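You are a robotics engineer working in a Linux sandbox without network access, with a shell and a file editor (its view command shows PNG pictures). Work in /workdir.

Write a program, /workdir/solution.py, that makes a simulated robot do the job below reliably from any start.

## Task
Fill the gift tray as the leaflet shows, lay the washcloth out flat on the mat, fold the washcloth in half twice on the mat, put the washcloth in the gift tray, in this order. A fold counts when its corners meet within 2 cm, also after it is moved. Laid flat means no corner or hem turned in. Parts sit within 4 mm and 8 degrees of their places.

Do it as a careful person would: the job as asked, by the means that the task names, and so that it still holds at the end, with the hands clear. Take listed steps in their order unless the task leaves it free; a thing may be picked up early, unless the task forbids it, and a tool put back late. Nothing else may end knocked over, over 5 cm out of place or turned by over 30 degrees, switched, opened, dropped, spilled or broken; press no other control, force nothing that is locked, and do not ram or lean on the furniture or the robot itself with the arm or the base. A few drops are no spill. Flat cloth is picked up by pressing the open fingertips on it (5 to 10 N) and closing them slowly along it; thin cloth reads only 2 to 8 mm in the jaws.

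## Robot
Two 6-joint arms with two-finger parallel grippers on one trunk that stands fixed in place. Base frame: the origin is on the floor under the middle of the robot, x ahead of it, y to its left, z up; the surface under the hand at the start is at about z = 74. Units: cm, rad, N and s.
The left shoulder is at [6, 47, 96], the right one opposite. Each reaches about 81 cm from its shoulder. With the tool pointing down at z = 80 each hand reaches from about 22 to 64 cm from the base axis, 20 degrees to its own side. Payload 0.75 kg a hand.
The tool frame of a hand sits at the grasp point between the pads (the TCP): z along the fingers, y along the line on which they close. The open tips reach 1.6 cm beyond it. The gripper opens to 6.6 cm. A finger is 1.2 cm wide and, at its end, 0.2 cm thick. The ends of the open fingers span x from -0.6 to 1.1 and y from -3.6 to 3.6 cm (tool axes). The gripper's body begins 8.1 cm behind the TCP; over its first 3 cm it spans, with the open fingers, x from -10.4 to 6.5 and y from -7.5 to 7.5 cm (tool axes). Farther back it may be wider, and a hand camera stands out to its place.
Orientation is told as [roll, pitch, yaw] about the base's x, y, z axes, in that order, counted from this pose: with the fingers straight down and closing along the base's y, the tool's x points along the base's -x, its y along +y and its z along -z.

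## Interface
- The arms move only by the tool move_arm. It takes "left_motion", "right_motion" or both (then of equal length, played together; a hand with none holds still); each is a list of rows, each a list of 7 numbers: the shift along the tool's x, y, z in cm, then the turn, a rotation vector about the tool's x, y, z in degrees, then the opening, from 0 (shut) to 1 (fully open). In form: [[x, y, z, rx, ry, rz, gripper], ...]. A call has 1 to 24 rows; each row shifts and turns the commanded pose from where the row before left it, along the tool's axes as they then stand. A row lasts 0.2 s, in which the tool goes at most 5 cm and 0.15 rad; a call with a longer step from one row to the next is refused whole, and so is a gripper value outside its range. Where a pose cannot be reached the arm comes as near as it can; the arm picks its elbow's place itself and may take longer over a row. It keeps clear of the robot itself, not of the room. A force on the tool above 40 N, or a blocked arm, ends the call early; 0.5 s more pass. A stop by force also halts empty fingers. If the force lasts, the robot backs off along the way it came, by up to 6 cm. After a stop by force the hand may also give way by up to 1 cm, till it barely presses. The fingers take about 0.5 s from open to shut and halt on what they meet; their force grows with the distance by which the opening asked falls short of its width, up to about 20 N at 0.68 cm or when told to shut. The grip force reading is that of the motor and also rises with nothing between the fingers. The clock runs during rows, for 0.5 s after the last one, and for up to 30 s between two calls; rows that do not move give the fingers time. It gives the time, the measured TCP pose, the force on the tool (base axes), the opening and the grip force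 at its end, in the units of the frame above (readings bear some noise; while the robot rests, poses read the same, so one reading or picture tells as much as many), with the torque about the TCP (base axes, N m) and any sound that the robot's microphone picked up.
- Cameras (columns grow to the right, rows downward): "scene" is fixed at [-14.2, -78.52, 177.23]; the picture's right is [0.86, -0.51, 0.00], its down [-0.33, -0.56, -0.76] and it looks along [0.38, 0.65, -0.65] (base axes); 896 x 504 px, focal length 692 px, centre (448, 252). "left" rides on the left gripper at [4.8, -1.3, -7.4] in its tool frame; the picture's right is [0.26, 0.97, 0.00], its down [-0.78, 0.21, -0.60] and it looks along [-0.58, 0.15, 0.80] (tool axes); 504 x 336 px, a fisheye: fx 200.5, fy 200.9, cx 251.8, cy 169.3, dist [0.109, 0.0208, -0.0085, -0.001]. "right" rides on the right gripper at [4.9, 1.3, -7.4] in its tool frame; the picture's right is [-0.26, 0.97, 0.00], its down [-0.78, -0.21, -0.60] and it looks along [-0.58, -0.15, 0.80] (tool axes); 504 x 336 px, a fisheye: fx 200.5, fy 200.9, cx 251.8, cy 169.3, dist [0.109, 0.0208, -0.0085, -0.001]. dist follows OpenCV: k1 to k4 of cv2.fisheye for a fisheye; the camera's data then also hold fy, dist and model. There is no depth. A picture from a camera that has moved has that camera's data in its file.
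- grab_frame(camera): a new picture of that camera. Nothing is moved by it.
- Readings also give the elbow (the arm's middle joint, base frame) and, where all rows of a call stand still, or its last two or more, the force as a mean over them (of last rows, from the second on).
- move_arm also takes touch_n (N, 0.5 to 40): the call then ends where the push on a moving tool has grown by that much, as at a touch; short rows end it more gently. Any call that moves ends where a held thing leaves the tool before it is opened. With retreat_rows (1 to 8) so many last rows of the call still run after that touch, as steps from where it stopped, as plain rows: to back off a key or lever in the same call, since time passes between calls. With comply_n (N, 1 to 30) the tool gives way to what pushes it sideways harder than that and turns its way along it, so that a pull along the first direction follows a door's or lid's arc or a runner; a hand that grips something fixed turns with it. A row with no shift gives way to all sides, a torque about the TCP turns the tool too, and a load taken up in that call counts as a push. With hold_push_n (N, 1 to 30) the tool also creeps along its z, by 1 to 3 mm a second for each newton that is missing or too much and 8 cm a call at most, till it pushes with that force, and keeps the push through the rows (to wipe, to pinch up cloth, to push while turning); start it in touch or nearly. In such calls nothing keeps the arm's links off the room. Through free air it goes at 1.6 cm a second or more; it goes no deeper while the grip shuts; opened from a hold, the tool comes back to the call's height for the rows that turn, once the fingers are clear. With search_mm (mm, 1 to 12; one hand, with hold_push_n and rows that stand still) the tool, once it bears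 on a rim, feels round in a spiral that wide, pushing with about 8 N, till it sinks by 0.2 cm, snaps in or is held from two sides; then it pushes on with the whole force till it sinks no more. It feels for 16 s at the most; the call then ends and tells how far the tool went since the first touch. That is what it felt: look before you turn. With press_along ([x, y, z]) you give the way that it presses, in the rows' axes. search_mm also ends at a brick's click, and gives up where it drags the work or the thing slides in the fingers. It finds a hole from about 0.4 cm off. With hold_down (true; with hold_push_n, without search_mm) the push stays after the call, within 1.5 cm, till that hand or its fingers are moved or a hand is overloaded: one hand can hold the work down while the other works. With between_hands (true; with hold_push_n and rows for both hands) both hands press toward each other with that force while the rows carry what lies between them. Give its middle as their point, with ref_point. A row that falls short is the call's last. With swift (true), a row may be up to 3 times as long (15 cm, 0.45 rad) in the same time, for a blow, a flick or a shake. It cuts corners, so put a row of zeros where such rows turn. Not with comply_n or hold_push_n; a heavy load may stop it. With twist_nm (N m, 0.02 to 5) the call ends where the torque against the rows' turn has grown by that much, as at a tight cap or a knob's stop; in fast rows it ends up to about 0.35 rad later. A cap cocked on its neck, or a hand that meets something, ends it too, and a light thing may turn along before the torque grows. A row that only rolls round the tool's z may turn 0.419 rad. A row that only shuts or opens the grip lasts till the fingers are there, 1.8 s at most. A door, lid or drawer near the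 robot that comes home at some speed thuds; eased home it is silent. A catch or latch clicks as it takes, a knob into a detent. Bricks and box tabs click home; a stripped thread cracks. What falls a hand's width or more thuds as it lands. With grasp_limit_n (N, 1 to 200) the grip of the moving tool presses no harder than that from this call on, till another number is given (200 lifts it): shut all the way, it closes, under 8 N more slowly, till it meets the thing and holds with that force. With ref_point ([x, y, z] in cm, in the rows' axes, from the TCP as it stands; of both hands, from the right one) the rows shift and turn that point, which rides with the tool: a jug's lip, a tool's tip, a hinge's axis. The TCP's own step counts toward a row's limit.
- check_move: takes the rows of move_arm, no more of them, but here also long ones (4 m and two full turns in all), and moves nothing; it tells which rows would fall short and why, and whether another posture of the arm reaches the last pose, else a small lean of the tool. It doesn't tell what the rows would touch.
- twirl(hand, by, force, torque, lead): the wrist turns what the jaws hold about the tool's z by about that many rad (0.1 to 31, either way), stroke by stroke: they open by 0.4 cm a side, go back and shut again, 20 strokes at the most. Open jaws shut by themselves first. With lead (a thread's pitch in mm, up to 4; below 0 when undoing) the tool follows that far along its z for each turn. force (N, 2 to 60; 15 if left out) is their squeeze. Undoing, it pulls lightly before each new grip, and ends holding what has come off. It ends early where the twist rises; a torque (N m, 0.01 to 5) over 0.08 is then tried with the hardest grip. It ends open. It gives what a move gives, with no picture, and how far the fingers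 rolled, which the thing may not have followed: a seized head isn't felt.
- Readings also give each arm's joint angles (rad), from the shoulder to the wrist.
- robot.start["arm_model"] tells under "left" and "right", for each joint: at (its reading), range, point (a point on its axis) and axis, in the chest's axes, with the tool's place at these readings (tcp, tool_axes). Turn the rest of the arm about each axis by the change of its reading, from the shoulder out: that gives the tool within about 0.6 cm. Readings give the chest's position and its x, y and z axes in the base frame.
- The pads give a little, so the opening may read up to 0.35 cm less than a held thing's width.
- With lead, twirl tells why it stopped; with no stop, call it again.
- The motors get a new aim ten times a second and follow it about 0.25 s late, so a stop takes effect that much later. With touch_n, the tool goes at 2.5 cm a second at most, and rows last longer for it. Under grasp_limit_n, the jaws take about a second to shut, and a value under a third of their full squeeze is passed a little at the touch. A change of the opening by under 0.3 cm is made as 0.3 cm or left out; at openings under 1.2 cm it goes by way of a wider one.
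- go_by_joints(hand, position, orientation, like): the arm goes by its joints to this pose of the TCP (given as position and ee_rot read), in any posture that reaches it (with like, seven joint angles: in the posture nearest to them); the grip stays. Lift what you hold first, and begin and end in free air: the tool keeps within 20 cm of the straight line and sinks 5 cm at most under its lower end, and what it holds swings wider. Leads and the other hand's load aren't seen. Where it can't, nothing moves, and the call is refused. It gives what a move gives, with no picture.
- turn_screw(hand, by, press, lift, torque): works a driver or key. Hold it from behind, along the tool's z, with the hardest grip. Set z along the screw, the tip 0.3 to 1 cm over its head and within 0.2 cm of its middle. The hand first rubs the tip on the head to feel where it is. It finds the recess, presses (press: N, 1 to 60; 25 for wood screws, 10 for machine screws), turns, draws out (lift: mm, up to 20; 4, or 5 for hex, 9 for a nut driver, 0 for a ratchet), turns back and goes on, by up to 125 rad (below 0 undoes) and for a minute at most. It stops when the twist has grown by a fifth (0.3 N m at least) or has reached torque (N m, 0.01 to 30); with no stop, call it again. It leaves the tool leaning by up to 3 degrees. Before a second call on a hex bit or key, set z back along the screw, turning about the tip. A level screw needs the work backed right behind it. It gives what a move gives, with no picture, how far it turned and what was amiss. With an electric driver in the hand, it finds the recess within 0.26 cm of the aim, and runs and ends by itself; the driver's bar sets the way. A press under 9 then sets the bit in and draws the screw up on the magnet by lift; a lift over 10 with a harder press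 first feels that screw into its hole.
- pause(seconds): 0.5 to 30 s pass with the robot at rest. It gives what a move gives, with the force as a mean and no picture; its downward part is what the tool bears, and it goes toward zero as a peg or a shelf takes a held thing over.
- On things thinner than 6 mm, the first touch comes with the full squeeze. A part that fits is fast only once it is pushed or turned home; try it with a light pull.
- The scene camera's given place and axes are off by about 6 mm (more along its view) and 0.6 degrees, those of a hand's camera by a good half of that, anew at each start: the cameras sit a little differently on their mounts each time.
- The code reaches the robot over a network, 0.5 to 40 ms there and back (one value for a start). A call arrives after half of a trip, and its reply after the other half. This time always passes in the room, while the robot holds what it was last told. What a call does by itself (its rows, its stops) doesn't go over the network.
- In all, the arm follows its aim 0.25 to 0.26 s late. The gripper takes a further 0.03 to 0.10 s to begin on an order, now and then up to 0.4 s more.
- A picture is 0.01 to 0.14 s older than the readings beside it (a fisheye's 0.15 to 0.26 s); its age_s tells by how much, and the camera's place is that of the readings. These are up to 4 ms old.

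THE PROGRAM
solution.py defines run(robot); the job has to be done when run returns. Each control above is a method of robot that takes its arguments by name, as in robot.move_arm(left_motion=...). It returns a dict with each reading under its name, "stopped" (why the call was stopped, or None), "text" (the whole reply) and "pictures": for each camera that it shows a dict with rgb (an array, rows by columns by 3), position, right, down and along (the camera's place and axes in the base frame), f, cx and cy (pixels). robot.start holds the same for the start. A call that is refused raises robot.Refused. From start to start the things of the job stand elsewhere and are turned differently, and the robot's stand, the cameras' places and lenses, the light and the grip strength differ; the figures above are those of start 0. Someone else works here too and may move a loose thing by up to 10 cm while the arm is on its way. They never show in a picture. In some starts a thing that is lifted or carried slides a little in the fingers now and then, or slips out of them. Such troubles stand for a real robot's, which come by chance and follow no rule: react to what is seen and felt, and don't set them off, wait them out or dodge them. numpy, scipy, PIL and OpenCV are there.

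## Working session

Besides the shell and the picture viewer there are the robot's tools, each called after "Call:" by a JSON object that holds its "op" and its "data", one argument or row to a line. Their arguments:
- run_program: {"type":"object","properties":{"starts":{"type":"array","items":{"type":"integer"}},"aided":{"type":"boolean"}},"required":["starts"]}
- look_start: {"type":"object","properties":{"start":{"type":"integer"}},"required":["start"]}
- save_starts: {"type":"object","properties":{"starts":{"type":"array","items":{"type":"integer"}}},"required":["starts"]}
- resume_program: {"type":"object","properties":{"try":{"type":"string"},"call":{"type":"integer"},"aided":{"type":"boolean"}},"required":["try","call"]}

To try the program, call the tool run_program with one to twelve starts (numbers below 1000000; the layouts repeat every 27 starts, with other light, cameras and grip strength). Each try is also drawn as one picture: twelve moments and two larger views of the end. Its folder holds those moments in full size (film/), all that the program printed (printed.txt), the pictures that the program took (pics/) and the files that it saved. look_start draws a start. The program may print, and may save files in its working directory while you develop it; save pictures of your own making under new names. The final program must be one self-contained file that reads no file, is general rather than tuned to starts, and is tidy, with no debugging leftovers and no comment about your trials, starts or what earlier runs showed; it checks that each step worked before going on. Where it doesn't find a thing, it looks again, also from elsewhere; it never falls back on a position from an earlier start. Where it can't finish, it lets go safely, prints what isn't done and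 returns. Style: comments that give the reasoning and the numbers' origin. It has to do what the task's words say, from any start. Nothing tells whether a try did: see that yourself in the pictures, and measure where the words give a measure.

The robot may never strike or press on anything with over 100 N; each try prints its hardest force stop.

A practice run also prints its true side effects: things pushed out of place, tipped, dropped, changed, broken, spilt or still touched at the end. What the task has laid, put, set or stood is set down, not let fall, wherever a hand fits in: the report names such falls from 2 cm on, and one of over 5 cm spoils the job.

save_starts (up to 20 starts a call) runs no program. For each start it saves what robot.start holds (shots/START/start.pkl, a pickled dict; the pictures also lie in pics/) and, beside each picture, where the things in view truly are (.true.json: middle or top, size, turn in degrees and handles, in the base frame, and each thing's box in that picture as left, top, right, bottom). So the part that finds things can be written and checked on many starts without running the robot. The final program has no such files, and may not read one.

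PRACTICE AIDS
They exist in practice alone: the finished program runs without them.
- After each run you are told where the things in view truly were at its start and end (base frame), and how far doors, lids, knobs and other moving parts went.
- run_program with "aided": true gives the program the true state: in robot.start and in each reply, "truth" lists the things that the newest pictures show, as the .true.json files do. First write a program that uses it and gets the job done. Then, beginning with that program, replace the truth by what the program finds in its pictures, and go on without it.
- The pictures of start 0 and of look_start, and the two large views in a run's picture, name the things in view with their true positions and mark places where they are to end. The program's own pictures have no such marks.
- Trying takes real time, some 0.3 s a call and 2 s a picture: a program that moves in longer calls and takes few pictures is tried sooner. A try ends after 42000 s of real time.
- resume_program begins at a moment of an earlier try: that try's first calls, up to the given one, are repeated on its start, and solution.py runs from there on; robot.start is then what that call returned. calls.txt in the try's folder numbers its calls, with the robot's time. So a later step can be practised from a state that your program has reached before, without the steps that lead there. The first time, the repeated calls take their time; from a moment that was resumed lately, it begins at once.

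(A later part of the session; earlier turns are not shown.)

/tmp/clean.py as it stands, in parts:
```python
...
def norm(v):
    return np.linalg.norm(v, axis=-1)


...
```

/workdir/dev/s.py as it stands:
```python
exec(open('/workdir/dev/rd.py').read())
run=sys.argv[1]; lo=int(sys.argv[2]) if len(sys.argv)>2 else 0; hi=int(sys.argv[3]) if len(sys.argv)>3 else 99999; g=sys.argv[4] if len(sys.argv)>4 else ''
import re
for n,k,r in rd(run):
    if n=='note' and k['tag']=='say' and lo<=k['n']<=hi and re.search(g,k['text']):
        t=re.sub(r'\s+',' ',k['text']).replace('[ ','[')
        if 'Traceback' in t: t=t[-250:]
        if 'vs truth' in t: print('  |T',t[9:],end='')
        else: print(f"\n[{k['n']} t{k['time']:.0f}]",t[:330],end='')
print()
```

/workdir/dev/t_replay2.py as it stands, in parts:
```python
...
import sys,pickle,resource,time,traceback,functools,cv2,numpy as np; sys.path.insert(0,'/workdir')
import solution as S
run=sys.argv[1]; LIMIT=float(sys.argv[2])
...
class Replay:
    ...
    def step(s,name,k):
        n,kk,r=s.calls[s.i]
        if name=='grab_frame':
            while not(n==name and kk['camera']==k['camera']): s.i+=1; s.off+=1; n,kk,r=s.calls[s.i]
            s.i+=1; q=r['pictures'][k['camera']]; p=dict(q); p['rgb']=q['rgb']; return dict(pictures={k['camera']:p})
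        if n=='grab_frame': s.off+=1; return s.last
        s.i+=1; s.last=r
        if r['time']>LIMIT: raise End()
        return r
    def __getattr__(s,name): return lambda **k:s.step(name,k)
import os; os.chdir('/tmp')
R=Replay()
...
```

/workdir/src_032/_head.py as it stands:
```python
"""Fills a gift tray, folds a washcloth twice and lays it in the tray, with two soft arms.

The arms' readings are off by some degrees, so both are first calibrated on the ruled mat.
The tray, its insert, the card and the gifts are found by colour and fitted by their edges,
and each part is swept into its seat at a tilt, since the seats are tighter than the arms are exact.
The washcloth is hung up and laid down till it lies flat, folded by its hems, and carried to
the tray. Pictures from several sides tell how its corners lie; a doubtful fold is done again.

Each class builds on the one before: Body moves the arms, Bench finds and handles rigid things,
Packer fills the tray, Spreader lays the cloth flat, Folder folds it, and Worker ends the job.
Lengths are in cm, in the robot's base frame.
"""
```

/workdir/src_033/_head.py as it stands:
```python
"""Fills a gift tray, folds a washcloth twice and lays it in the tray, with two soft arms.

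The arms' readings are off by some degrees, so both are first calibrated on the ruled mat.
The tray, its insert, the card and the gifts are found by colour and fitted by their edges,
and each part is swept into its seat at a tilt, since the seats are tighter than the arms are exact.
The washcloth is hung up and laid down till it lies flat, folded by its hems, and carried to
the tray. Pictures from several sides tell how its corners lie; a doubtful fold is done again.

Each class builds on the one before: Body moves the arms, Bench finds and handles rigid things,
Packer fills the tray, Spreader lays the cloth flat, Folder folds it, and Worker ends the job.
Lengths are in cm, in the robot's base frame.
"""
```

```bash
cd /workdir; python3 dev/final.py talk >/dev/null; mkdir -p /tmp/rp; sed -e "s#os.chdir('/tmp')#os.chdir('/tmp/rp'); S.say=lambda *a: print('   ',R.i,R.off,' '.join(map(str,a)).replace(chr(10),' ')[:150]) if str(a[0]) in ('seated','LOST','FAILED','DONE','odds') else None#" dev/t_replay2.py > /tmp/rp2.py; sed -i "s#^import solution as S#sys.path.insert(0,'/workdir/dev'); import solution as S#" /tmp/rp2.py; (timeout 200 python3 /tmp/rp2.py 033_start521 680 2>&1 | head -24 | sed 's/^/521: /') & (timeout 200 python3 /tmp/rp2.py 033_start534 400 2>&1 | head -20| sed 's/^/534: /'); wait; python3 dev/final.py; cmp solution.py /tmp/clean.py && echo same
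```

```text
534:     36 0 DONE take_stock
534: take_stock 34
534: At 118 s: trying again, because the insert would not go into the tray.
534:     92 0 LOST the insert would not go into the tray
534:     137 0 seated insert [ 0.    0.01 -0.01 -0.19 -0.03  0.16] 0.85
534:     185 0 seated card [ 0.12  0.03 -0.05  0.7  -0.16 -1.17] 0.65
534:     213 0 seated soap [-0.09  0.02 -0.08  0.24 -0.33 -0.4 ] 0.57
534:     239 0 seated candle [ 0.08 -0.07 -0.2  -0.89 -0.06 -1.63] 0.91
534: At 319 s: trying again, because the right hand missed the bottle.
534:     248 0 LOST the right hand missed the bottle
534: At 359 s: trying again, because the right hand missed the bottle.
534:     284 20 LOST the right hand missed the bottle
534: off 57 rss MB 303 cpu 33
521:     36 0 DONE take_stock
521: take_stock 33
521:     102 0 seated insert [-0.06  0.02  0.04 -0.32  0.29  0.37] 0.94
521:     148 0 seated card [-0.12 -0.04 -0.07 -0.71  0.41  0.33] 0.75
521:     176 0 seated soap [-0.12 -0.13 -0.23 -0.6   0.04 -0.16] 0.59
521:     204 0 seated candle [ 0.15 -0.03 -0.11 -0.29  0.4  -3.75] 0.87
521:     232 0 seated bottle [ 0.15 -0.09 -0.2   0.22 -0.18  0.24] 0.69
521: At 308 s: trying again, because the right hand missed the lip balm.
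521:     241 0 LOST the right hand missed the lip balm
521: At 351 s: trying again, because the lip balm is no longer where it was.
521:     278 27 LOST the lip balm is no longer where it was
521: At 468 s: trying again, because the lip balm is no longer where it was.
521:     362 89 LOST the lip balm is no longer where it was
521: At 494 s: trying again, because the lip balm is no longer where it was.
521:     382 99 LOST the lip balm is no longer where it was
521:     504 189 FAILED Traceback (most recent call last):   File "/workdir/solution.py", line 1645, in persist     return step()   File "/workdir/solution.py", line 2
521: Stopped, because list index out of range. Not done: filling the gift tray; laying the washcloth flat, folding it twice and putting it in the tray; checking that the gifts are still in their places.
521:     504 189 FAILED Traceback (most recent call last):   File "/workdir/solution.py", line 3136, in g     try: f(self)          ~^^^^^^   File "/workdir/solution.p
521: Traceback (most recent call last):
521:   File "/tmp/rp2.py", line 24, in <module>
521:     try: S.run(R)
521:          ~~~~~^^^
521:   File "/workdir/solution.py", line 3143, in run
521:     LOG = Logged(robot); _run(LOG); print("rss", resource.getrusage(resource.RUSAGE_SELF).ru_maxrss // 1024)
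3065 lines; longest 129
same
```

```bash
cd /workdir; python3 dev/final.py talk >/dev/null; sed -i "s#if str(a\[0\]) in ('seated','LOST','FAILED','DONE','odds')#if 231<R.i<244#" /tmp/rp2.py; sed -i "s#        n,kk,r=s.calls\[s.i\]#        n,kk,r=s.calls[s.i]; 231<s.i<242 and print('      call',s.i,name,np.round(np.sum(k.get('right_motion',[[0]*7]),0)[:3],2),len(k.get('right_motion',[])),'| logged',n,np.round(np.sum(kk.get('right_motion',[[0]*7]),0)[:3],2),len(kk.get('right_motion',[])))#" /tmp/rp2.py; timeout 200 python3 /tmp/rp2.py 033_start521 312 2>&1 | head -24; python3 dev/s.py 033_start521 232 242 '.' | cut -c1-150; python3 dev/final.py; cmp solution.py /tmp/clean.py && echo same
```

```text
take_stock 33
    232 0 refit insert  [-0.28  0.05  0.07 -0.07 -0.49  1.53] 0.73 108
    232 0 seated bottle [ 0.15 -0.09 -0.2   0.22 -0.18  0.24] 0.69
    232 0 refit insert  [ 0.    0.   -0.   -0.1  -0.43 -0.06] 0.76 102
      call 232 move_arm [ 0.18 -0.99  4.62] 2 | logged move_arm [ 0.22 -0.99  4.49] 2
      call 233 pause [0 0 0] 0 | logged pause [0 0 0] 0
      call 234 grab_frame [0 0 0] 0 | logged grab_frame [0 0 0] 0
    235 0 refit lip balm  [-0.01 -0.04  0.02  0.21 -0.1   0.1 ] 0.75 91
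      call 235 move_arm [ 0.   -0.04  1.83] 1 | logged move_arm [-0.01 -0.04  1.88] 1
      call 236 move_arm [-0.4  -0.24 -0.11] 1 | logged move_arm [-0.16  0.25  3.54] 8
      call 237 move_arm [-0.39 -0.72 -4.61] 7 | logged move_arm [0. 0. 0.] 2
      call 238 move_arm [0.08 0.   0.02] 1 | logged move_arm [-0.55 -0.66 -2.85] 2
    239 0 excess -1.4805239608622713
      call 239 move_arm [0.45 0.75 5.55] 11 | logged move_arm [-8.93 14.29 -4.26] 9
    240 0 take lip balm [-8.72 13.8  -5.67] [-3.4 -1.7 -0.4]
      call 240 move_arm [-0.07 -0.51 -6.73] 5 | logged pause [0 0 0] 0
At 308 s: trying again, because the right hand missed the lip balm.
    241 0 LOST the right hand missed the lip balm
      call 241 move_arm [-2.3  -1.85 -3.  ] 2 | logged grab_frame [0 0 0] 0
      call 241 move_arm [  4.21 -14.84 -11.06] 12 | logged grab_frame [0 0 0] 0
      call 241 pause [0 0 0] 0 | logged grab_frame [0 0 0] 0
      call 241 grab_frame [0 0 0] 0 | logged grab_frame [0 0 0] 0
off 11 rss MB 303 cpu 28

[232 t297] refit insert [-0.33 0.05 0.2 0.03 -0.32 1.62] 0.77 113
[232 t297] seated bottle [0.19 -0.09 -0.29 0.21 -0.17 0.65] 0.69
[232 t297] refit insert [-0.01 0. 0.02 0.02 -0.22 -0.05] 0.8 105
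[235 t299] refit lip balm [0.01 -0.05 -0.06 0.18 -0.13 0.11] 0.75 91
[237 t302] take lip balm [-0.11 -0.04 -0.02] [0.6 -0.5 1. ]
[238 t303] width 1.6
[242 t308] refit lip balm held [0.07 0.03 -0.05 -0.24 -0.38 -0.06] 0.68 48
[242 t308] refit insert [0.11 -0.03 -0.16 0.05 0.14 -0.1 ] 0.74 84
3065 lines; longest 129
same
```

```bash
cd /workdir; cp -r src src_034; grep -cE "say\(|stage\(|pickle|open\(" solution.py; grep -n "^import\|^from" solution.py; python3 -c "import solution; print(solution.PATIENCE)"
```

```text
0
13:import contextlib
14:import copy
15:import itertools
17:import cv2
18:import numpy as np
19:from scipy.ndimage import gaussian_filter1d, minimum_filter1d
20:from scipy.optimize import least_squares
21:from scipy.spatial.distance import cdist
((900, 1100, 1130, 1300), (0.7, 0.6, 0.0, 0.0))
```

Call:
{"op": "run_program", "data": {
  "starts": [541,544,545,547,552,553,556,558,562]
}}

```text
start 541: the program ran to its end; ended at 1055 s after 725 calls; force stops 0; side effects: none; picture: runs/034_start541/film.png
truly, at the start (base frame, cm): gift tray middle [40.0, -38.2, 75.2], turned -88.0 degrees; wooden insert middle [28.0, 31.2, 75.5], turned -89.0 degrees; lavender candle middle [32.7, -43.0, 77.0], turned -88.0 degrees; bath salts bottle middle [40.4, -33.7, 78.1], turned -88.0 degrees; lip balm middle [40.7, -42.7, 77.7], turned -88.0 degrees; honey soap middle [32.4, -34.5, 76.9], turned -80.0 degrees; gift card middle [38.0, 21.9, 78.3], turned -63.0 degrees; washcloth middle [50.0, 19.1, 76.3], its own corners [[49.2, 20.4, 74.3], [41.5, 13.3, 74.4], [58.6, 16.4, 74.6], [59.7, 24.1, 74.3]], 28% lying open; mat top [44.4, -6.0, 74.2], turned -90.0 degrees; gift tray top [36.7, -38.4, 74.5], turned -88.0 degrees; card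 rest middle [38.0, 21.9, 75.3], turned -63.0 degrees
truly, at the end (base frame, cm): gift tray middle [41.2, -44.8, 75.2], turned -92.0 degrees; wooden insert middle [51.4, -45.0, 76.0], turned -92.0 degrees; lavender candle middle [51.7, -37.8, 78.4], turned -94.0 degrees; bath salts bottle middle [51.2, -49.6, 79.5], turned -83.0 degrees; lip balm middle [51.2, -53.3, 79.1], turned -92.0 degrees; honey soap middle [50.4, -43.8, 78.3], turned -92.0 degrees; gift card middle [53.1, -43.9, 79.4], turned -92.0 degrees; washcloth middle [37.8, -44.3, 75.8], its own corners [[45.8, -39.6, 75.3], [45.9, -38.2, 76.0], [44.1, -38.3, 77.6], [45.3, -39.4, 74.8]], 25% lying open; mat top [44.4, -6.0, 74.2], turned -90.0 degrees; gift tray top [37.9, -44.6, 74.5], turned -92.0 degrees; card rest middle [38.0, 21.8, 75.3], turned -63.0 degrees
At 142 s: trying again, because the insert would not go into the tray.
At 677 s: trying again, because the washcloth's corners are only 24% likely to meet.
Done. By the pictures, the washcloth's corners are 92% likely to meet within 2 cm.

start 544: the program ran to its end; ended at 545 s after 367 calls; force stops 0; side effects: none; picture: runs/034_start544/film.png
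truly, at the start (base frame, cm): gift tray middle [55.7, -30.6, 75.2], turned -150.0 degrees; wooden insert middle [32.7, 44.0, 75.5], turned -84.0 degrees; lavender candle middle [48.0, -26.4, 77.0], turned -150.0 degrees; bath salts bottle middle [59.8, -28.8, 78.1], turned -150.0 degrees; lip balm middle [52.0, -33.3, 77.7], turned -150.0 degrees; honey soap middle [55.4, -22.1, 76.9], turned -142.0 degrees; gift card middle [44.1, 38.4, 78.3], turned -57.0 degrees; washcloth middle [56.5, 37.8, 76.0], its own corners [[54.3, 39.6, 74.3], [48.2, 29.5, 76.9], [63.8, 32.6, 74.3], [67.7, 41.5, 74.3]], 30% lying open; mat top [49.4, 9.0, 74.2], turned -90.0 degrees; gift tray top [54.0, -27.8, 74.5], turned -150.0 degrees; card rest middle [44.1, 38.4, 75.3], turned -57.0 degrees
truly, at the end (base frame, cm): gift tray middle [46.4, -33.5, 75.2], turned -152.0 degrees; wooden insert middle [51.2, -42.6, 76.0], turned -152.0 degrees; lavender candle middle [38.9, -28.9, 77.0], turned -153.0 degrees; bath salts bottle middle [50.6, -31.8, 78.1], turned -152.0 degrees; lip balm middle [42.7, -36.0, 77.7], turned -153.0 degrees; honey soap middle [51.6, -37.3, 77.1], turned -152.0 degrees; gift card middle [53.0, -43.5, 79.4], turned -152.0 degrees; washcloth middle [56.5, 37.8, 76.0], its own corners [[54.3, 39.6, 74.3], [48.2, 29.5, 76.9], [63.8, 32.6, 74.3], [67.7, 41.5, 74.3]], 30% lying open; mat top [49.4, 9.0, 74.2], turned -90.0 degrees; gift tray top [44.9, -30.6, 74.5], turned -152.0 degrees
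At 81 s: trying again, because the insert slipped out of the left hand.
At 149 s: trying again, because the insert would not go into the tray.
At 182 s: trying again, because the insert slipped out of the right hand.
At 247 s: trying again, because the insert would not go into the tray.
At 385 s: trying again, because the soap slipped out of the right hand.
At 391 s: trying again, because the fallen soap cannot be gripped.
At 411 s: trying again, because the fallen soap cannot be gripped.
At 432 s: trying again, because the fallen soap cannot be gripped.
At 452 s: trying again, because the fallen soap cannot be gripped.
At 473 s: trying again, because the fallen soap cannot be gripped.
At 493 s: trying again, because the fallen soap cannot be gripped.
At 516 s: trying again, because the fallen soap cannot be gripped.
Stopped, because the soap could not be handled. Not done: filling the gift tray; laying the washcloth flat, folding it twice and putting it in the tray; checking that the gifts are still in their places.

start 545: the program ran to its end; ended at 1368 s after 954 calls; force stops 0; side effects: none; picture: runs/034_start545/film.png
truly, at the start (base frame, cm): gift tray middle [45.0, -24.3, 75.3], turned 85.0 degrees; wooden insert middle [28.3, 20.5, 75.7], turned -87.0 degrees; lavender candle middle [52.8, -20.4, 77.2], turned 85.0 degrees; bath salts bottle middle [44.1, -28.8, 78.2], turned 85.0 degrees; lip balm middle [44.8, -19.8, 77.9], turned 85.0 degrees; honey soap middle [52.1, -28.9, 77.0], turned 93.0 degrees; gift card middle [34.2, 39.7, 78.3], turned -63.0 degrees; washcloth middle [56.4, 35.9, 76.1], its own corners [[53.7, 37.7, 74.3], [51.7, 24.9, 75.1], [66.8, 32.1, 74.3], [63.4, 43.7, 74.3]], 33% lying open; mat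 top [39.4, -1.0, 74.2], turned -90.0 degrees; gift tray top [48.2, -24.5, 74.6], turned 85.0 degrees; card rest middle [34.2, 39.7, 75.3], turned -63.0 degrees; leaflet middle [72.8, -3.0, 87.3], turned -92.0 degrees
truly, at the end (base frame, cm): gift tray middle [44.5, -38.9, 75.2], turned 88.0 degrees; wooden insert middle [34.3, -38.6, 76.0], turned 88.0 degrees; lavender candle middle [34.0, -45.8, 78.4], turned 84.0 degrees; bath salts bottle middle [34.5, -34.0, 79.5], turned 87.0 degrees; lip balm middle [34.5, -30.4, 79.1], turned 78.0 degrees; honey soap middle [35.3, -39.7, 78.3], turned 87.0 degrees; gift card middle [32.6, -39.8, 79.4], turned 88.0 degrees; washcloth middle [47.2, -39.3, 75.7], its own corners [[54.7, -45.3, 74.8], [54.7, -43.6, 77.6], [55.0, -45.5, 76.8], [55.2, -45.3, 75.3]], 26% lying open; mat top [39.4, -1.0, 74.2], turned -90.0 degrees; gift tray top [47.8, -39.0, 74.5], turned 88.0 degrees; card rest middle [34.2, 39.6, 75.3], turned -63.0 degrees
At 596 s: trying again, because the washcloth's corners are only 55% likely to meet.
At 646 s: trying again, because the cloth's tip is no longer where it was.
At 662 s: trying again, because the left hand missed the cloth.
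At 782 s: trying again, because the right hand missed the cloth.
At 1011 s: trying again, because the washcloth's corners are only 52% likely to meet.
Done. By the pictures, the washcloth's corners are 92% likely to meet within 2 cm.

start 547: the program ran to its end; ended at 1003 s after 685 calls; force stops 0; side effects: none; picture: runs/034_start547/film.png
truly, at the start (base frame, cm): gift tray middle [44.0, -43.5, 75.4], turned -1.0 degrees; wooden insert middle [24.0, 8.3, 75.5], turned -84.0 degrees; lavender candle middle [48.4, -51.1, 77.1], turned -1.0 degrees; bath salts bottle middle [39.6, -43.0, 78.3], turned -1.0 degrees; lip balm middle [48.6, -43.1, 77.9], turned -1.0 degrees; honey soap middle [39.9, -50.9, 77.0], turned 7.0 degrees; gift card middle [35.6, 15.7, 78.3], turned -111.0 degrees; washcloth middle [48.3, 18.1, 76.1], its own corners [[45.8, 19.3, 74.3], [45.1, 6.4, 75.4], [58.5, 16.5, 74.3], [54.4, 26.9, 74.3]], 32% lying open; mat top [39.4, -21.0, 74.2], turned -90.0 degrees; gift tray top [44.0, -46.8, 74.6], turned -1.0 degrees; card rest middle [35.6, 15.7, 75.3], turned -111.0 degrees; leaflet middle [71.9, -18.5, 87.3], turned -92.0 degrees
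truly, at the end (base frame, cm): gift tray middle [42.9, -57.9, 75.2], turned 2.0 degrees; wooden insert middle [42.6, -47.6, 76.0], turned 2.0 degrees; lavender candle middle [35.4, -47.9, 78.4], turned 7.0 degrees; bath salts bottle middle [47.2, -47.4, 79.5], turned 8.0 degrees; lip balm middle [50.9, -47.4, 79.1], turned 12.0 degrees; honey soap middle [41.4, -48.7, 78.3], turned 1.0 degrees; gift card middle [41.5, -46.0, 79.4], turned 2.0 degrees; washcloth middle [42.8, -59.8, 76.1], its own corners [[37.6, -68.2, 74.8], [37.3, -68.1, 75.3], [37.4, -67.8, 76.0], [38.5, -67.3, 77.2]], 24% lying open; mat top [39.4, -21.0, 74.2], turned -90.0 degrees; gift tray top [43.0, -61.2, 74.5], turned 2.0 degrees; card rest middle [35.5, 15.8, 75.3], turned -111.0 degrees
At 459 s: trying again, because the left hand cannot reach [56. -6. 77.].
At 519 s: trying again, because the left hand missed the cloth.
At 554 s: trying again, because the left hand cannot reach [56. -6. 77.].
At 689 s: trying again, because the right hand missed the cloth.
Done. By the pictures, the washcloth's corners are 77% likely to meet within 2 cm.

start 552: the program ran to its end; ended at 1275 s after 892 calls; force stops 0; side effects: none; picture: runs/034_start552/film.png
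truly, at the start (base frame, cm): gift tray middle [55.2, -41.1, 75.3], turned -123.0 degrees; wooden insert middle [33.6, 21.5, 75.5], turned -79.0 degrees; lavender candle middle [46.5, -40.8, 77.1], turned -123.0 degrees; bath salts bottle middle [58.1, -37.6, 78.2], turned -123.0 degrees; lip balm middle [53.2, -45.1, 77.8], turned -123.0 degrees; honey soap middle [51.1, -33.6, 77.1], turned -115.0 degrees; gift card middle [48.5, 23.5, 78.3], turned -118.0 degrees; washcloth middle [57.8, 19.9, 76.1], its own corners [[55.2, 22.7, 74.3], [49.9, 10.4, 75.4], [66.5, 14.9, 74.3], [67.0, 24.9, 74.3]], 33% lying open; mat top [49.4, -11.0, 74.2], turned -90.0 degrees; gift tray top [52.5, -39.3, 74.6], turned -123.0 degrees; card rest middle [48.5, 23.5, 75.3], turned -118.0 degrees
truly, at the end (base frame, cm): gift tray middle [45.1, -50.3, 75.2], turned -124.0 degrees; wooden insert middle [53.6, -56.1, 76.0], turned -124.0 degrees; lavender candle middle [57.6, -50.0, 78.4], turned -124.0 degrees; bath salts bottle middle [51.0, -59.9, 79.5], turned -128.0 degrees; lip balm middle [49.1, -63.0, 79.1], turned -134.0 degrees; honey soap middle [53.5, -54.6, 78.3], turned -123.0 degrees; gift card middle [55.4, -56.1, 79.4], turned -124.0 degrees; washcloth middle [42.6, -49.5, 75.7], its own corners [[41.5, -39.6, 75.9], [42.1, -39.6, 75.4], [40.7, -40.5, 74.8], [41.0, -40.3, 77.0]], 27% lying open; mat top [49.4, -11.0, 74.2], turned -90.0 degrees; gift tray top [42.3, -48.5, 74.5], turned -124.0 degrees; card rest middle [48.5, 23.5, 75.3], turned -118.0 degrees
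At 145 s: trying again, because the insert would not go into the tray.
At 458 s: trying again, because the left hand missed the cloth.
At 676 s: trying again, because the washcloth's corners are only 39% likely to meet.
At 731 s: trying again, because the left hand missed the cloth.
At 946 s: trying again, because the washcloth's corners are only 68% likely to meet.
Done. By the pictures, the washcloth's corners are 86% likely to meet within 2 cm.

start 553: the program ran to its end; ended at 1099 s after 745 calls; force stops 0; side effects: none; picture: runs/034_start553/film.png
truly, at the start (base frame, cm): gift tray middle [52.0, -37.7, 75.2], turned -20.0 degrees; wooden insert middle [29.9, 41.4, 75.5], turned -86.0 degrees; lavender candle middle [53.7, -46.2, 77.0], turned -20.0 degrees; bath salts bottle middle [48.0, -35.7, 78.1], turned -20.0 degrees; lip balm middle [56.4, -38.7, 77.7], turned -20.0 degrees; honey soap middle [45.7, -43.4, 76.9], turned -12.0 degrees; gift card middle [46.0, 45.6, 78.3], turned -118.0 degrees; washcloth middle [50.8, 29.9, 76.1], its own corners [[48.9, 31.4, 74.3], [45.4, 20.2, 75.5], [60.4, 26.0, 74.3], [57.8, 38.4, 74.3]], 31% lying open; mat top [44.4, 4.0, 74.2], turned -90.0 degrees; gift tray top [50.9, -40.8, 74.5], turned -20.0 degrees; card rest middle [46.0, 45.6, 75.3], turned -118.0 degrees
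truly, at the end (base frame, cm): gift tray middle [46.4, -37.1, 75.2], turned -16.0 degrees; wooden insert middle [49.3, -27.2, 76.0], turned -16.0 degrees; lavender candle middle [42.4, -25.2, 78.4], turned -17.0 degrees; bath salts bottle middle [53.6, -28.6, 79.5], turned -16.0 degrees; lip balm middle [57.2, -29.5, 79.1], turned -16.0 degrees; honey soap middle [48.0, -27.9, 78.3], turned -17.0 degrees; gift card middle [48.8, -25.4, 79.4], turned -16.0 degrees; washcloth middle [45.5, -40.1, 75.8], its own corners [[54.9, -35.7, 75.4], [54.0, -35.6, 75.1], [54.5, -36.7, 74.8], [53.1, -35.6, 77.4]], 26% lying open; mat top [44.4, 4.0, 74.2], turned -90.0 degrees; gift tray top [45.5, -40.3, 74.5], turned -16.0 degrees; card rest middle [45.9, 45.7, 75.3], turned -118.0 degrees
At 725 s: trying again, because the washcloth's corners are only 19% likely to meet.
At 787 s: trying again, because the right hand missed the cloth.
Done. By the pictures, the washcloth's corners are 86% likely to meet within 2 cm.

start 556: the program ran to its end; ended at 382 s after 258 calls; force stops 0; side effects: none; picture: runs/034_start556/film.png
truly, at the start (base frame, cm): gift tray middle [46.8, -44.6, 75.2], turned -110.0 degrees; wooden insert middle [28.6, 26.8, 75.5], turned -85.0 degrees; lavender candle middle [38.2, -46.3, 77.0], turned -110.0 degrees; bath salts bottle middle [48.8, -40.6, 78.1], turned -110.0 degrees; lip balm middle [45.8, -49.0, 77.7], turned -110.0 degrees; honey soap middle [41.2, -38.3, 76.9], turned -102.0 degrees; gift card middle [37.0, 36.5, 78.3], turned -110.0 degrees; washcloth middle [57.2, 31.7, 76.1], its own corners [[54.8, 33.9, 74.3], [49.7, 22.5, 75.0], [66.8, 26.0, 74.3], [66.0, 38.0, 74.3]], 33% lying open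; mat top [44.4, -6.0, 74.2], turned -90.0 degrees; gift tray top [43.7, -43.5, 74.5], turned -110.0 degrees; card rest middle [37.0, 36.5, 75.3], turned -110.0 degrees
truly, at the end (base frame, cm): gift tray middle [47.1, -45.2, 75.2], turned -111.0 degrees; wooden insert middle [56.5, -48.9, 76.9], turned -112.0 degrees; lavender candle middle [38.5, -46.7, 77.0], turned -111.0 degrees; bath salts bottle middle [49.2, -41.2, 78.1], turned -112.0 degrees; lip balm middle [45.9, -49.6, 77.7], turned -112.0 degrees; honey soap middle [41.6, -38.8, 76.9], turned -103.0 degrees; gift card middle [37.0, 36.5, 78.3], turned -110.0 degrees; washcloth middle [57.2, 31.7, 76.1], its own corners [[54.8, 33.9, 74.3], [49.7, 22.5, 75.0], [66.8, 26.0, 74.3], [66.0, 38.0, 74.3]], 33% lying open; mat top [44.4, -6.0, 74.2], turned -90.0 degrees; gift tray top [44.1, -44.0, 74.5], turned -111.0 degrees; card rest middle [37.0, 36.5, 75.3], turned -110.0 degrees
At 90 s: trying again, because the insert slipped out of the right hand.
At 122 s: trying again, because the insert slipped out of the right hand.
At 158 s: trying again, because the insert slipped out of the right hand.
At 219 s: trying again, because the insert would not go into the tray.
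At 258 s: trying again, because the insert slipped out of the right hand.
At 319 s: trying again, because the insert would not go into the tray.
At 328 s: trying again, because the insert cannot be brought within reach.
At 351 s: trying again, because the insert cannot be brought within reach.
Stopped, because the insert could not be handled. Not done: filling the gift tray; laying the washcloth flat, folding it twice and putting it in the tray; checking that the gifts are still in their places.

start 558: the program ran to its end; ended at 1081 s after 753 calls; force stops 0; side effects: none; picture: runs/034_start558/film.png
truly, at the start (base frame, cm): gift tray middle [37.3, -45.2, 75.2], turned 134.0 degrees; wooden insert middle [24.6, 34.1, 75.5], turned -81.0 degrees; lavender candle middle [39.7, -36.8, 77.0], turned 134.0 degrees; bath salts bottle middle [40.1, -48.8, 78.1], turned 134.0 degrees; lip balm middle [33.9, -42.3, 77.7], turned 134.0 degrees; honey soap middle [45.5, -43.0, 76.9], turned 142.0 degrees; gift card middle [37.5, 42.1, 78.3], turned -62.0 degrees; washcloth middle [55.7, 30.3, 75.9], its own corners [[52.8, 31.4, 74.3], [55.2, 16.0, 74.5], [65.9, 31.0, 74.3], [60.0, 40.5, 74.3]], 34% lying open; mat top [39.4, -1.0, 74.2], turned -90.0 degrees; gift tray top [39.7, -42.9, 74.5], turned 134.0 degrees; leaflet middle [73.5, -14.0, 87.3], turned -86.0 degrees
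truly, at the end (base frame, cm): gift tray middle [46.0, -48.2, 75.2], turned 131.0 degrees; wooden insert middle [38.4, -54.9, 76.0], turned 132.0 degrees; lavender candle middle [43.2, -60.4, 78.4], turned 132.0 degrees; bath salts bottle middle [35.3, -51.5, 79.5], turned 131.0 degrees; lip balm middle [32.9, -48.8, 79.1], turned 131.0 degrees; honey soap middle [39.9, -55.1, 78.3], turned 132.0 degrees; gift card middle [37.9, -57.0, 79.4], turned 131.0 degrees; washcloth middle [47.8, -45.6, 75.7], its own corners [[48.9, -36.6, 77.3], [50.0, -35.7, 76.5], [49.6, -36.4, 75.3], [48.9, -36.5, 74.8]], 27% lying open; mat top [39.4, -1.0, 74.2], turned -90.0 degrees; gift tray top [48.5, -46.0, 74.5], turned 131.0 degrees; card rest middle [37.4, 42.0, 75.3], turned -62.0 degrees
At 631 s: trying again, because the washcloth's corners are only 18% likely to meet.
At 669 s: trying again, because the cloth's tip is no longer where it was.
At 683 s: trying again, because the cloth's tip is no longer where it was.
Done. By the pictures, the washcloth's corners are 88% likely to meet within 2 cm.

start 562: the program ran to its end; ended at 742 s after 526 calls; force stops 0; side effects: none; picture: runs/034_start562/film.png
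truly, at the start (base frame, cm): gift tray middle [45.4, -45.3, 75.2], turned 171.0 degrees; wooden insert middle [24.1, 19.0, 75.5], turned -98.0 degrees; lavender candle middle [42.1, -37.2, 77.0], turned 171.0 degrees; bath salts bottle middle [49.8, -46.4, 78.1], turned 171.0 degrees; lip balm middle [40.9, -45.1, 77.7], turned 171.0 degrees; honey soap middle [50.5, -38.4, 76.9], turned 179.0 degrees; gift card middle [38.4, 29.6, 78.3], turned -99.0 degrees; washcloth middle [52.1, 24.0, 76.1], its own corners [[49.9, 25.4, 74.3], [51.6, 12.6, 74.7], [62.1, 22.8, 74.3], [57.6, 33.9, 74.3]], 31% lying open; mat top [39.4, -11.0, 74.2], turned -90.0 degrees; gift tray top [45.9, -42.0, 74.5], turned 171.0 degrees; card rest middle [38.4, 29.6, 75.3], turned -99.0 degrees; leaflet middle [76.1, -18.2, 87.3], turned -81.0 degrees
truly, at the end (base frame, cm): gift tray middle [42.6, -48.8, 75.2], turned 166.0 degrees; wooden insert middle [40.1, -58.7, 76.0], turned 166.0 degrees; lavender candle middle [47.2, -60.4, 78.4], turned 167.0 degrees; bath salts bottle middle [35.7, -57.6, 79.5], turned 167.0 degrees; lip balm middle [32.0, -56.7, 79.1], turned 165.0 degrees; honey soap middle [41.3, -58.0, 78.3], turned 168.0 degrees; gift card middle [40.9, -60.6, 79.4], turned 166.0 degrees; washcloth middle [43.1, -46.2, 75.9], its own corners [[50.9, -40.5, 74.8], [51.3, -40.3, 75.3], [51.1, -40.3, 75.9], [49.7, -41.4, 77.2]], 26% lying open; gift tray top [43.4, -45.6, 74.5], turned 166.0 degrees; card rest middle [38.4, 29.7, 75.3], turned -99.0 degrees
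Done. By the pictures, the washcloth's corners are 89% likely to meet within 2 cm.
```

```bash
cd /workdir; for d in runs/034_*; do echo -n "$(basename $d) $(stat -c %y $d/printed.txt | cut -c12-19); "; done; echo; python3 - <<'E'
import numpy as np, itertools
C={541:[[45.8,-39.6,75.3],[45.9,-38.2,76.0],[44.1,-38.3,77.6],[45.3,-39.4,74.8]],
545:[[54.7,-45.3,74.8],[54.7,-43.6,77.6],[55.0,-45.5,76.8],[55.2,-45.3,75.3]],
547:[[37.6,-68.2,74.8],[37.3,-68.1,75.3],[37.4,-67.8,76.0],[38.5,-67.3,77.2]],
552:[[41.5,-39.6,75.9],[42.1,-39.6,75.4],[40.7,-40.5,74.8],[41.0,-40.3,77.0]],
553:[[54.9,-35.7,75.4],[54.0,-35.6,75.1],[54.5,-36.7,74.8],[53.1,-35.6,77.4]],
558:[[48.9,-36.6,77.3],[50.0,-35.7,76.5],[49.6,-36.4,75.3],[48.9,-36.5,74.8]],
562:[[50.9,-40.5,74.8],[51.3,-40.3,75.3],[51.1,-40.3,75.9],[49.7,-41.4,77.2]]}
for s,c in C.items():
    c=np.array(c); print(s, round(max(np.linalg.norm((a-b)[:2]) for a,b in itertools.combinations(c,2)),2), round(max(np.linalg.norm((a-b)) for a,b in itertools.combinations(c,2)),2))
E
ls runs/034_start544 runs/034_start544/pics | head -20
```

```text
034_start541 09:08:44; 034_start544 08:12:56; 034_start545 09:41:37; 034_start547 09:08:50; 034_start552 09:24:18; 034_start553 09:09:14; 034_start556 08:03:51; 034_start558 09:08:36; 034_start562 08:39:08; 
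541 2.14 3.24
545 1.92 3.28
547 1.44 2.72
552 1.66 2.23
553 1.8 3.15
558 1.42 2.5
562 1.94 2.83
runs/034_start544:
calls.txt
film
film.png
pics
printed.txt
solution.py

runs/034_start544/pics:
000_left.json
000_left.png
000_right.json
000_right.png
000_scene.json
000_scene.png
003_left.json
003_left.png
004_right.json
004_right.png
008_left.json
```

View /workdir/runs/034_start544/film.png

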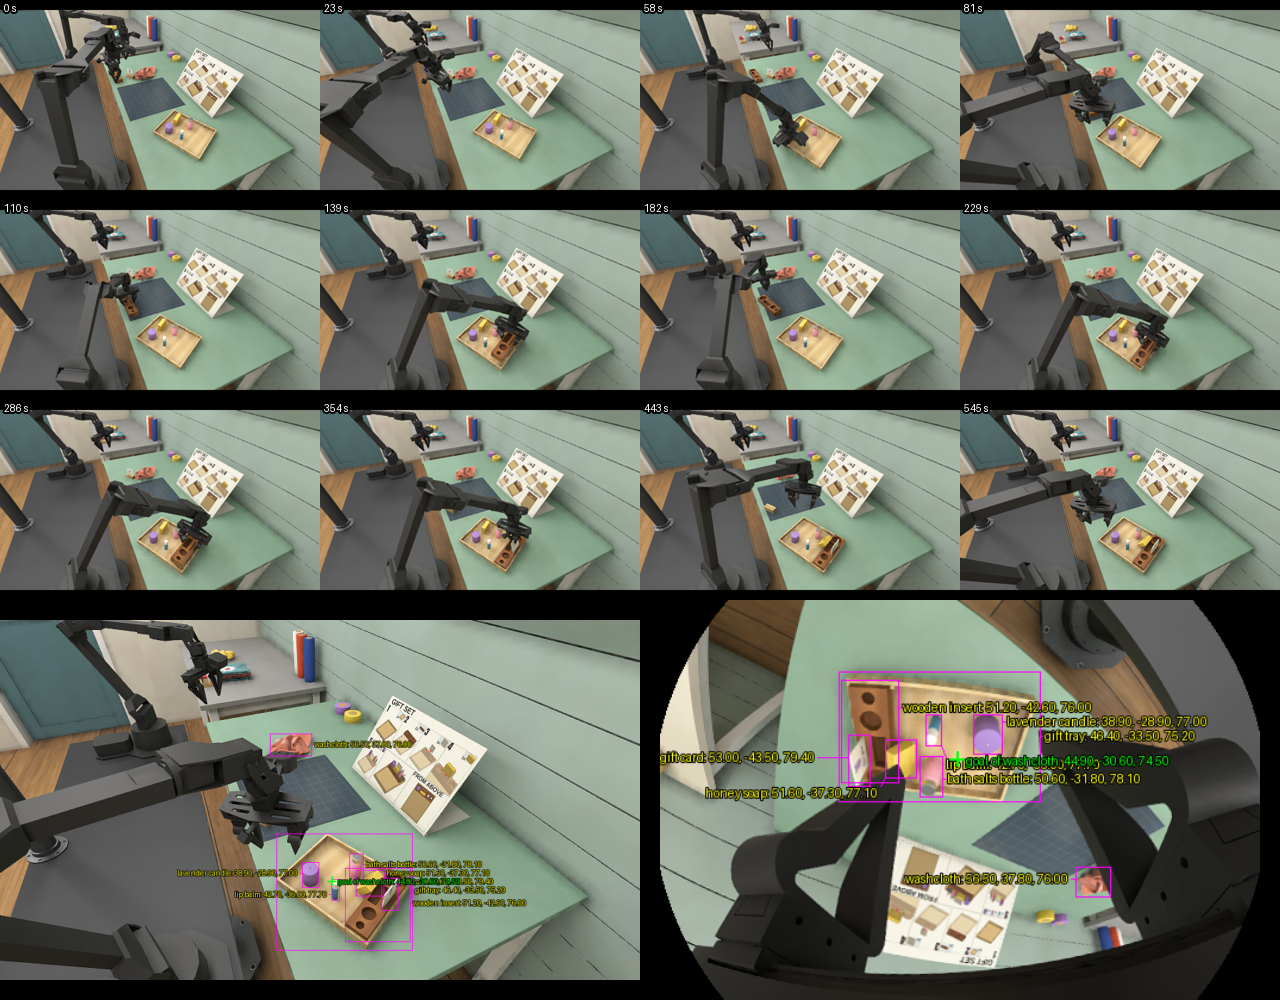

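View /workdir/runs/034_start556/film.png

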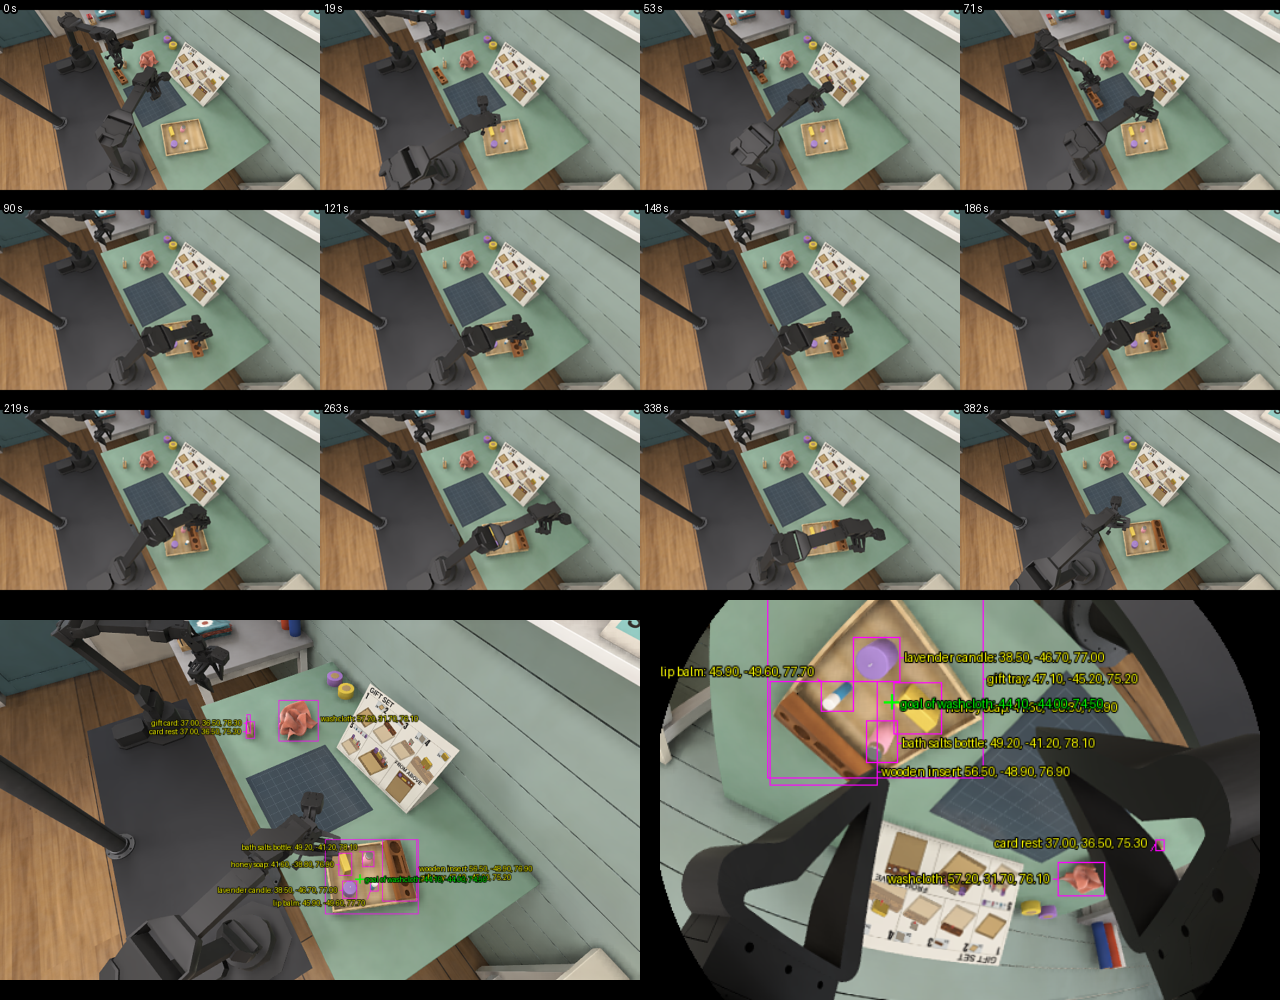

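```bash
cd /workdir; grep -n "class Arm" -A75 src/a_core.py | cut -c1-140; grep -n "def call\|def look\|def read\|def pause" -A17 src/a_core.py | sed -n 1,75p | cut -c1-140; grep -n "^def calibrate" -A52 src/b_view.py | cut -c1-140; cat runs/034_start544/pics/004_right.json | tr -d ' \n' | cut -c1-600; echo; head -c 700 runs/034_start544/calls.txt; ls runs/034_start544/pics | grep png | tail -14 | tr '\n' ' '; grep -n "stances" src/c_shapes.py
```

```text
142:class Arm:
143-    """Kinematics and state of one arm.
144-
145-    The readings come from the motors and are off by constant joint offsets.
146-    `nominal` maps joints to the pose that the robot reports and is commanded
147-    in; `true` maps them to where the hand really is, once calibrated.
148-    """
149-
150-    def __init__(self, name, start):
151-        model = start["arm_model"][name]
152-        chest = np.array(start["chest position"])
153-        self.name = name
154-        self.side = 1 if name == "left" else -1
155-        self.rest = np.array(model["at"])[JOINTS]
156-        self.range = np.array(model["range"])[JOINTS]
157-        self.points = np.array(model["point"])[JOINTS] + chest
158-        self.axes = unit(np.array(model["axis"])[JOINTS])
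159-        self.home = pose(model["tcp"] + chest, orthonormal(np.array(model["tool_axes"]).T))
160-        self.shoulder = self.points[1]
161-        self.errors = np.zeros(18)   # joint offsets, camera mount, arm base
162-        self.opening, self.view = 1.0, None
163-        self.read(start)
164-        self.lose_aim()
165-        self.mounts = [to_six(inv(self.nominal(self.q)) @ camera_pose(start["pictures"][name]))]
166-
167-    def read(self, reply):
168-        roll, pitch, yaw = reply[self.name + "_ee_rot"]
169-        R = rot([0, 0, yaw]) @ rot([0, pitch, 0]) @ rot([roll, 0, 0]) @ DOWN_AXES
170-        # The pose is told to 0.1 mm, the joints only to 1 mrad: refine them.
171-        joints = np.array(reply[self.name + "_joint angles"])[JOINTS]
172-        self.q = self.invert(pose(reply[self.name + "_position"], R), joints)
173-        self.force = np.array(reply[self.name + "_contact_force"])
174-        self.width = reply[self.name + "_gripper_width"]
175-
176-    def chain(self, q):
177-        """Tool pose and its Jacobian by the product of the joints' turns."""
178-        M, axes, points = np.eye(4), [], []
179-        for axis, point, angle in zip(self.axes, self.points, q - self.rest):
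180-            axes.append(M[:3, :3] @ axis)
181-            points.append(apply(M, point))
182-            R = rot(axis * angle)
183-            M = M @ pose(point - R @ point, R)
184-        M = M @ self.home
185-        return M, np.vstack([np.cross(axes, M[:3, 3] - np.array(points)).T, np.array(axes).T])
186-
187-    def nominal(self, q):
188-        return self.chain(q)[0]
189-
190-    def invert(self, target, q):
191-        """Damped Newton steps from q to the joints of a nominal pose."""
192-        scale = np.r_[1, 1, 1, [HAND_LENGTH] * 3]
193-        for _ in range(40):
194-            M, J = self.chain(q)
195-            miss = scale * np.r_[target[:3, 3] - M[:3, 3], rotvec(target[:3, :3] @ M[:3, :3].T)]
196-            if np.abs(miss).max() < 1e-3:
197-                break
198-            J = J * scale[:, None]
199-            step = np.linalg.solve(J.T @ J + 0.05 * np.eye(6), J.T @ miss)
200-            q = q + step / max(1.0, np.abs(step).max() / 0.4)
201-        return q
202-
203-    def base(self, errors):
204-        return pose(self.shoulder) @ from_six(errors[12:]) @ pose(-self.shoulder)
205-
206-    def true(self, q, errors=None):
207-        errors = self.errors if errors is None else errors
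208-        return self.base(errors) @ self.nominal(q + errors[:6])
209-
210-    def mount(self, errors=None):
211-        """True pose of the camera in the tool frame."""
212-        errors = self.errors if errors is None else errors
213-        return from_six(errors[6:12]) @ self.told_mount()
214-
215-    def told_mount(self):
216-        return from_six(np.mean(self.mounts, axis=0))
217-
167:    def read(self, reply):
168-        roll, pitch, yaw = reply[self.name + "_ee_rot"]
169-        R = rot([0, 0, yaw]) @ rot([0, pitch, 0]) @ rot([roll, 0, 0]) @ DOWN_AXES
170-        # The pose is told to 0.1 mm, the joints only to 1 mrad: refine them.
171-        joints = np.array(reply[self.name + "_joint angles"])[JOINTS]
172-        self.q = self.invert(pose(reply[self.name + "_position"], R), joints)
173-        self.force = np.array(reply[self.name + "_contact_force"])
174-        self.width = reply[self.name + "_gripper_width"]
175-
176-    def chain(self, q):
177-        """Tool pose and its Jacobian by the product of the joints' turns."""
178-        M, axes, points = np.eye(4), [], []
179-        for axis, point, angle in zip(self.axes, self.points, q - self.rest):
180-            axes.append(M[:3, :3] @ axis)
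181-            points.append(apply(M, point))
182-            R = rot(axis * angle)
183-            M = M @ pose(point - R @ point, R)
184-        M = M @ self.home
--
334:    def call(self, control, **arguments):
335-        try:
336-            reply = getattr(self.robot, control)(**arguments)
337-        except self.robot.Refused as refusal:
338-            raise Trouble(f"{control} was refused: {refusal}") from None
339-        for arm in self.arms:
340-            arm.read(reply)
341-        self.moved, self.time = control != "pause", reply["time"]
342-        return reply
343-
344-    def report(self, reason):
345-        print(f"At {self.time:.0f} s: trying again, because {reason}.")
346-
347:    def pause(self, seconds=0.5):
348-        self.call("pause", seconds=seconds)
349-
350-    @staticmethod
351-    def line(arm, start, end, count):
352-        """Rows for a straight way of the TCP. The orientation follows the
353-        joints, so that the wrist turns the way that its range allows."""
354-        first, last = arm.nominal(start), arm.nominal(end)
355-        rows, before = [], first
356-        for share in eased(count):
357-            M = arm.nominal(start + share * (end - start))
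358-            M[:3, 3] = first[:3, 3] + share * (last[:3, 3] - first[:3, 3])
359-            rows.append(to_six(inv(before) @ M))
360-            before = M
361-        return np.array(rows)
362-
363-    def play(self, aims, speed=20.0, openings=None, **options):
364-        """Runs the arms together through their lists of aims; False if stopped."""
--
429:    def look(self, arm):
430-        """A picture from a hand, with the calibrated pose of its camera."""
431-        if self.moved:
432-            self.pause()   # pictures are 0.26 s old, and the arm trails by as much
433-        picture = self.robot.grab_frame(camera=arm.name)["pictures"][arm.name]
434-        told = camera_pose(picture)
435-        if len(arm.mounts) < 6:
436-            arm.mounts.append(to_six(inv(arm.nominal(arm.q)) @ told))
437-        arm.q = arm.invert(told @ inv(arm.told_mount()), arm.q)
438-        view = View(picture, arm.tool @ arm.mount(), arm)
439-        if arm.name not in self.table_colour:
440-            self.table_colour[arm.name] = view.find_table_colour()
441-        view.balance(self.table_colour[arm.name])
442-        arm.view = view
443-        return view
323:def calibrate(body):
324-    """Looks at the mat from varied postures; returns its pose and the pictures."""
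325-    # (x, distance to the side, z, yaw toward the middle, tilt, lean sideways):
326-    # between them they move every joint. The hands stay 30 cm apart. The last
327-    # three serve only where glare or things on the mat spoilt earlier pictures.
328-    postures = [(30, 22, 106, 15, 15, 0), (27, 16, 92, 40, 5, 20), (42, 16, 91, 110, 30, -15),
329-                (44, 30, 100, 130, 0, 0), (34, 32, 102, 70, 10, -15), (30, 26, 104, 20, 20, 10),
330-                (38, 17, 98, 60, 20, 0), (28, 18, 98, -10, 10, -10), (44, 18, 100, 150, 15, 10)]
331-    sightings, views, mat = [], [], None
332-    for x, aside, z, yaw, tilt, lean in postures:
333-        middle = 0.0 if mat is None else np.clip(mat[1, 3], -12, 12)
334-        paths = {}
335-        for arm in body.arms:
336-            M = arm.reaching((x, middle + arm.side * aside, z), -arm.side * yaw, tilt)
337-            roll = rot(np.radians(arm.side * lean) * heading(arm.azimuth(M[:3, 3])))
338-            paths[arm] = [pose(M[:3, 3], roll @ M[:3, :3])]
339-        body.move_both(paths)
340-        for arm in body.arms:
341-            views.append(body.look(arm))
342-            sighting = sight_mat(views[-1], mat)
343-            if sighting is not None:
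344-                sightings.append(sighting)
345-                mat, misses = adjust(body.arms, sightings, views[-1].camera @ sighting[2] if mat is None else mat)
346-                if misses.max() > 8:
347-                    del sightings[misses.argmax()]
348-                    mat, _ = adjust(body.arms, sightings, mat)
349-        fewest = min(sum(sighting[0] is arm for sighting in sightings) for arm in body.arms)
350-        if fewest >= 6:
351-            break
352-    if fewest < 3:
353-        raise Trouble("the mat was not seen well enough to calibrate the arms")
354-    for view in views:
355-        view.tool = view.arm.true(view.q)
356-        view.camera = view.tool @ view.arm.mount()
357-    return mat, views
{"position":[23.71,-23.35,111.85],"right":[-0.0212,0.9829,0.1827],"down":[0.6821,-0.1194,0.7215],"along":[0.7309,0.1399,-0.668],"f":200.5,"cx":251.8,"cy":169.3,"fy":200.9,"dist":[0.109,0.0208,-0.0085,-0.001],"model":"fisheye","age_s":0.233}

1 1.6 s move_arm
2 2.6 s pause
3 2.6 s grab_frame
4 2.9 s grab_frame
5 5.2 s move_arm
6 6.2 s pause
7 6.2 s grab_frame
8 6.6 s grab_frame
9 10.2 s move_arm
10 11.2 s pause
11 11.2 s grab_frame
12 11.7 s grab_frame
13 14.1 s move_arm
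14 15.1 s pause
15 15.1 s grab_frame
16 15.7 s grab_frame
17 18.8 s move_arm
18 19.8 s pause
19 19.8 s grab_frame
20 20.4 s grab_frame
21 23.3 s move_arm
22 24.3 s pause
23 24.3 s grab_frame
24 25.0 s grab_frame
25 27.6 s move_arm
26 28.6 s pause
27 28.7 s grab_frame
28 28.7 s grab_frame
29 30.2 s move_arm
30 31.2 s pause
31 31.2 s grab_frame
32 31.3 s grab_frame
33 32.4 s move_arm
34 33.4 s pause
35 33.4 s grab_frame
36 33.5 s grab_frame
37 47.0 s move_arm
38 48368_right.png 371_right.png 374_right.png 377_right.png 380_right.png 384_right.png 387_right.png 390_right.png 393_right.png 396_right.png 400_right.png 403_right.png 406_right.png 409_right.png 67:        self.stances = []
70:            self.stances.append(pose(UP * (np.abs(R) @ self.size)[2] / 2 - R @ self.middle, R))
```

Call:
{"op": "save_starts", "data": {
  "starts": [544,556]
}}

```text
shots/544: start.pkl, pics/000_scene.true.json, pics/000_right.true.json, pics/000_left.true.json
shots/556: start.pkl, pics/000_scene.true.json, pics/000_right.true.json, pics/000_left.true.json
```

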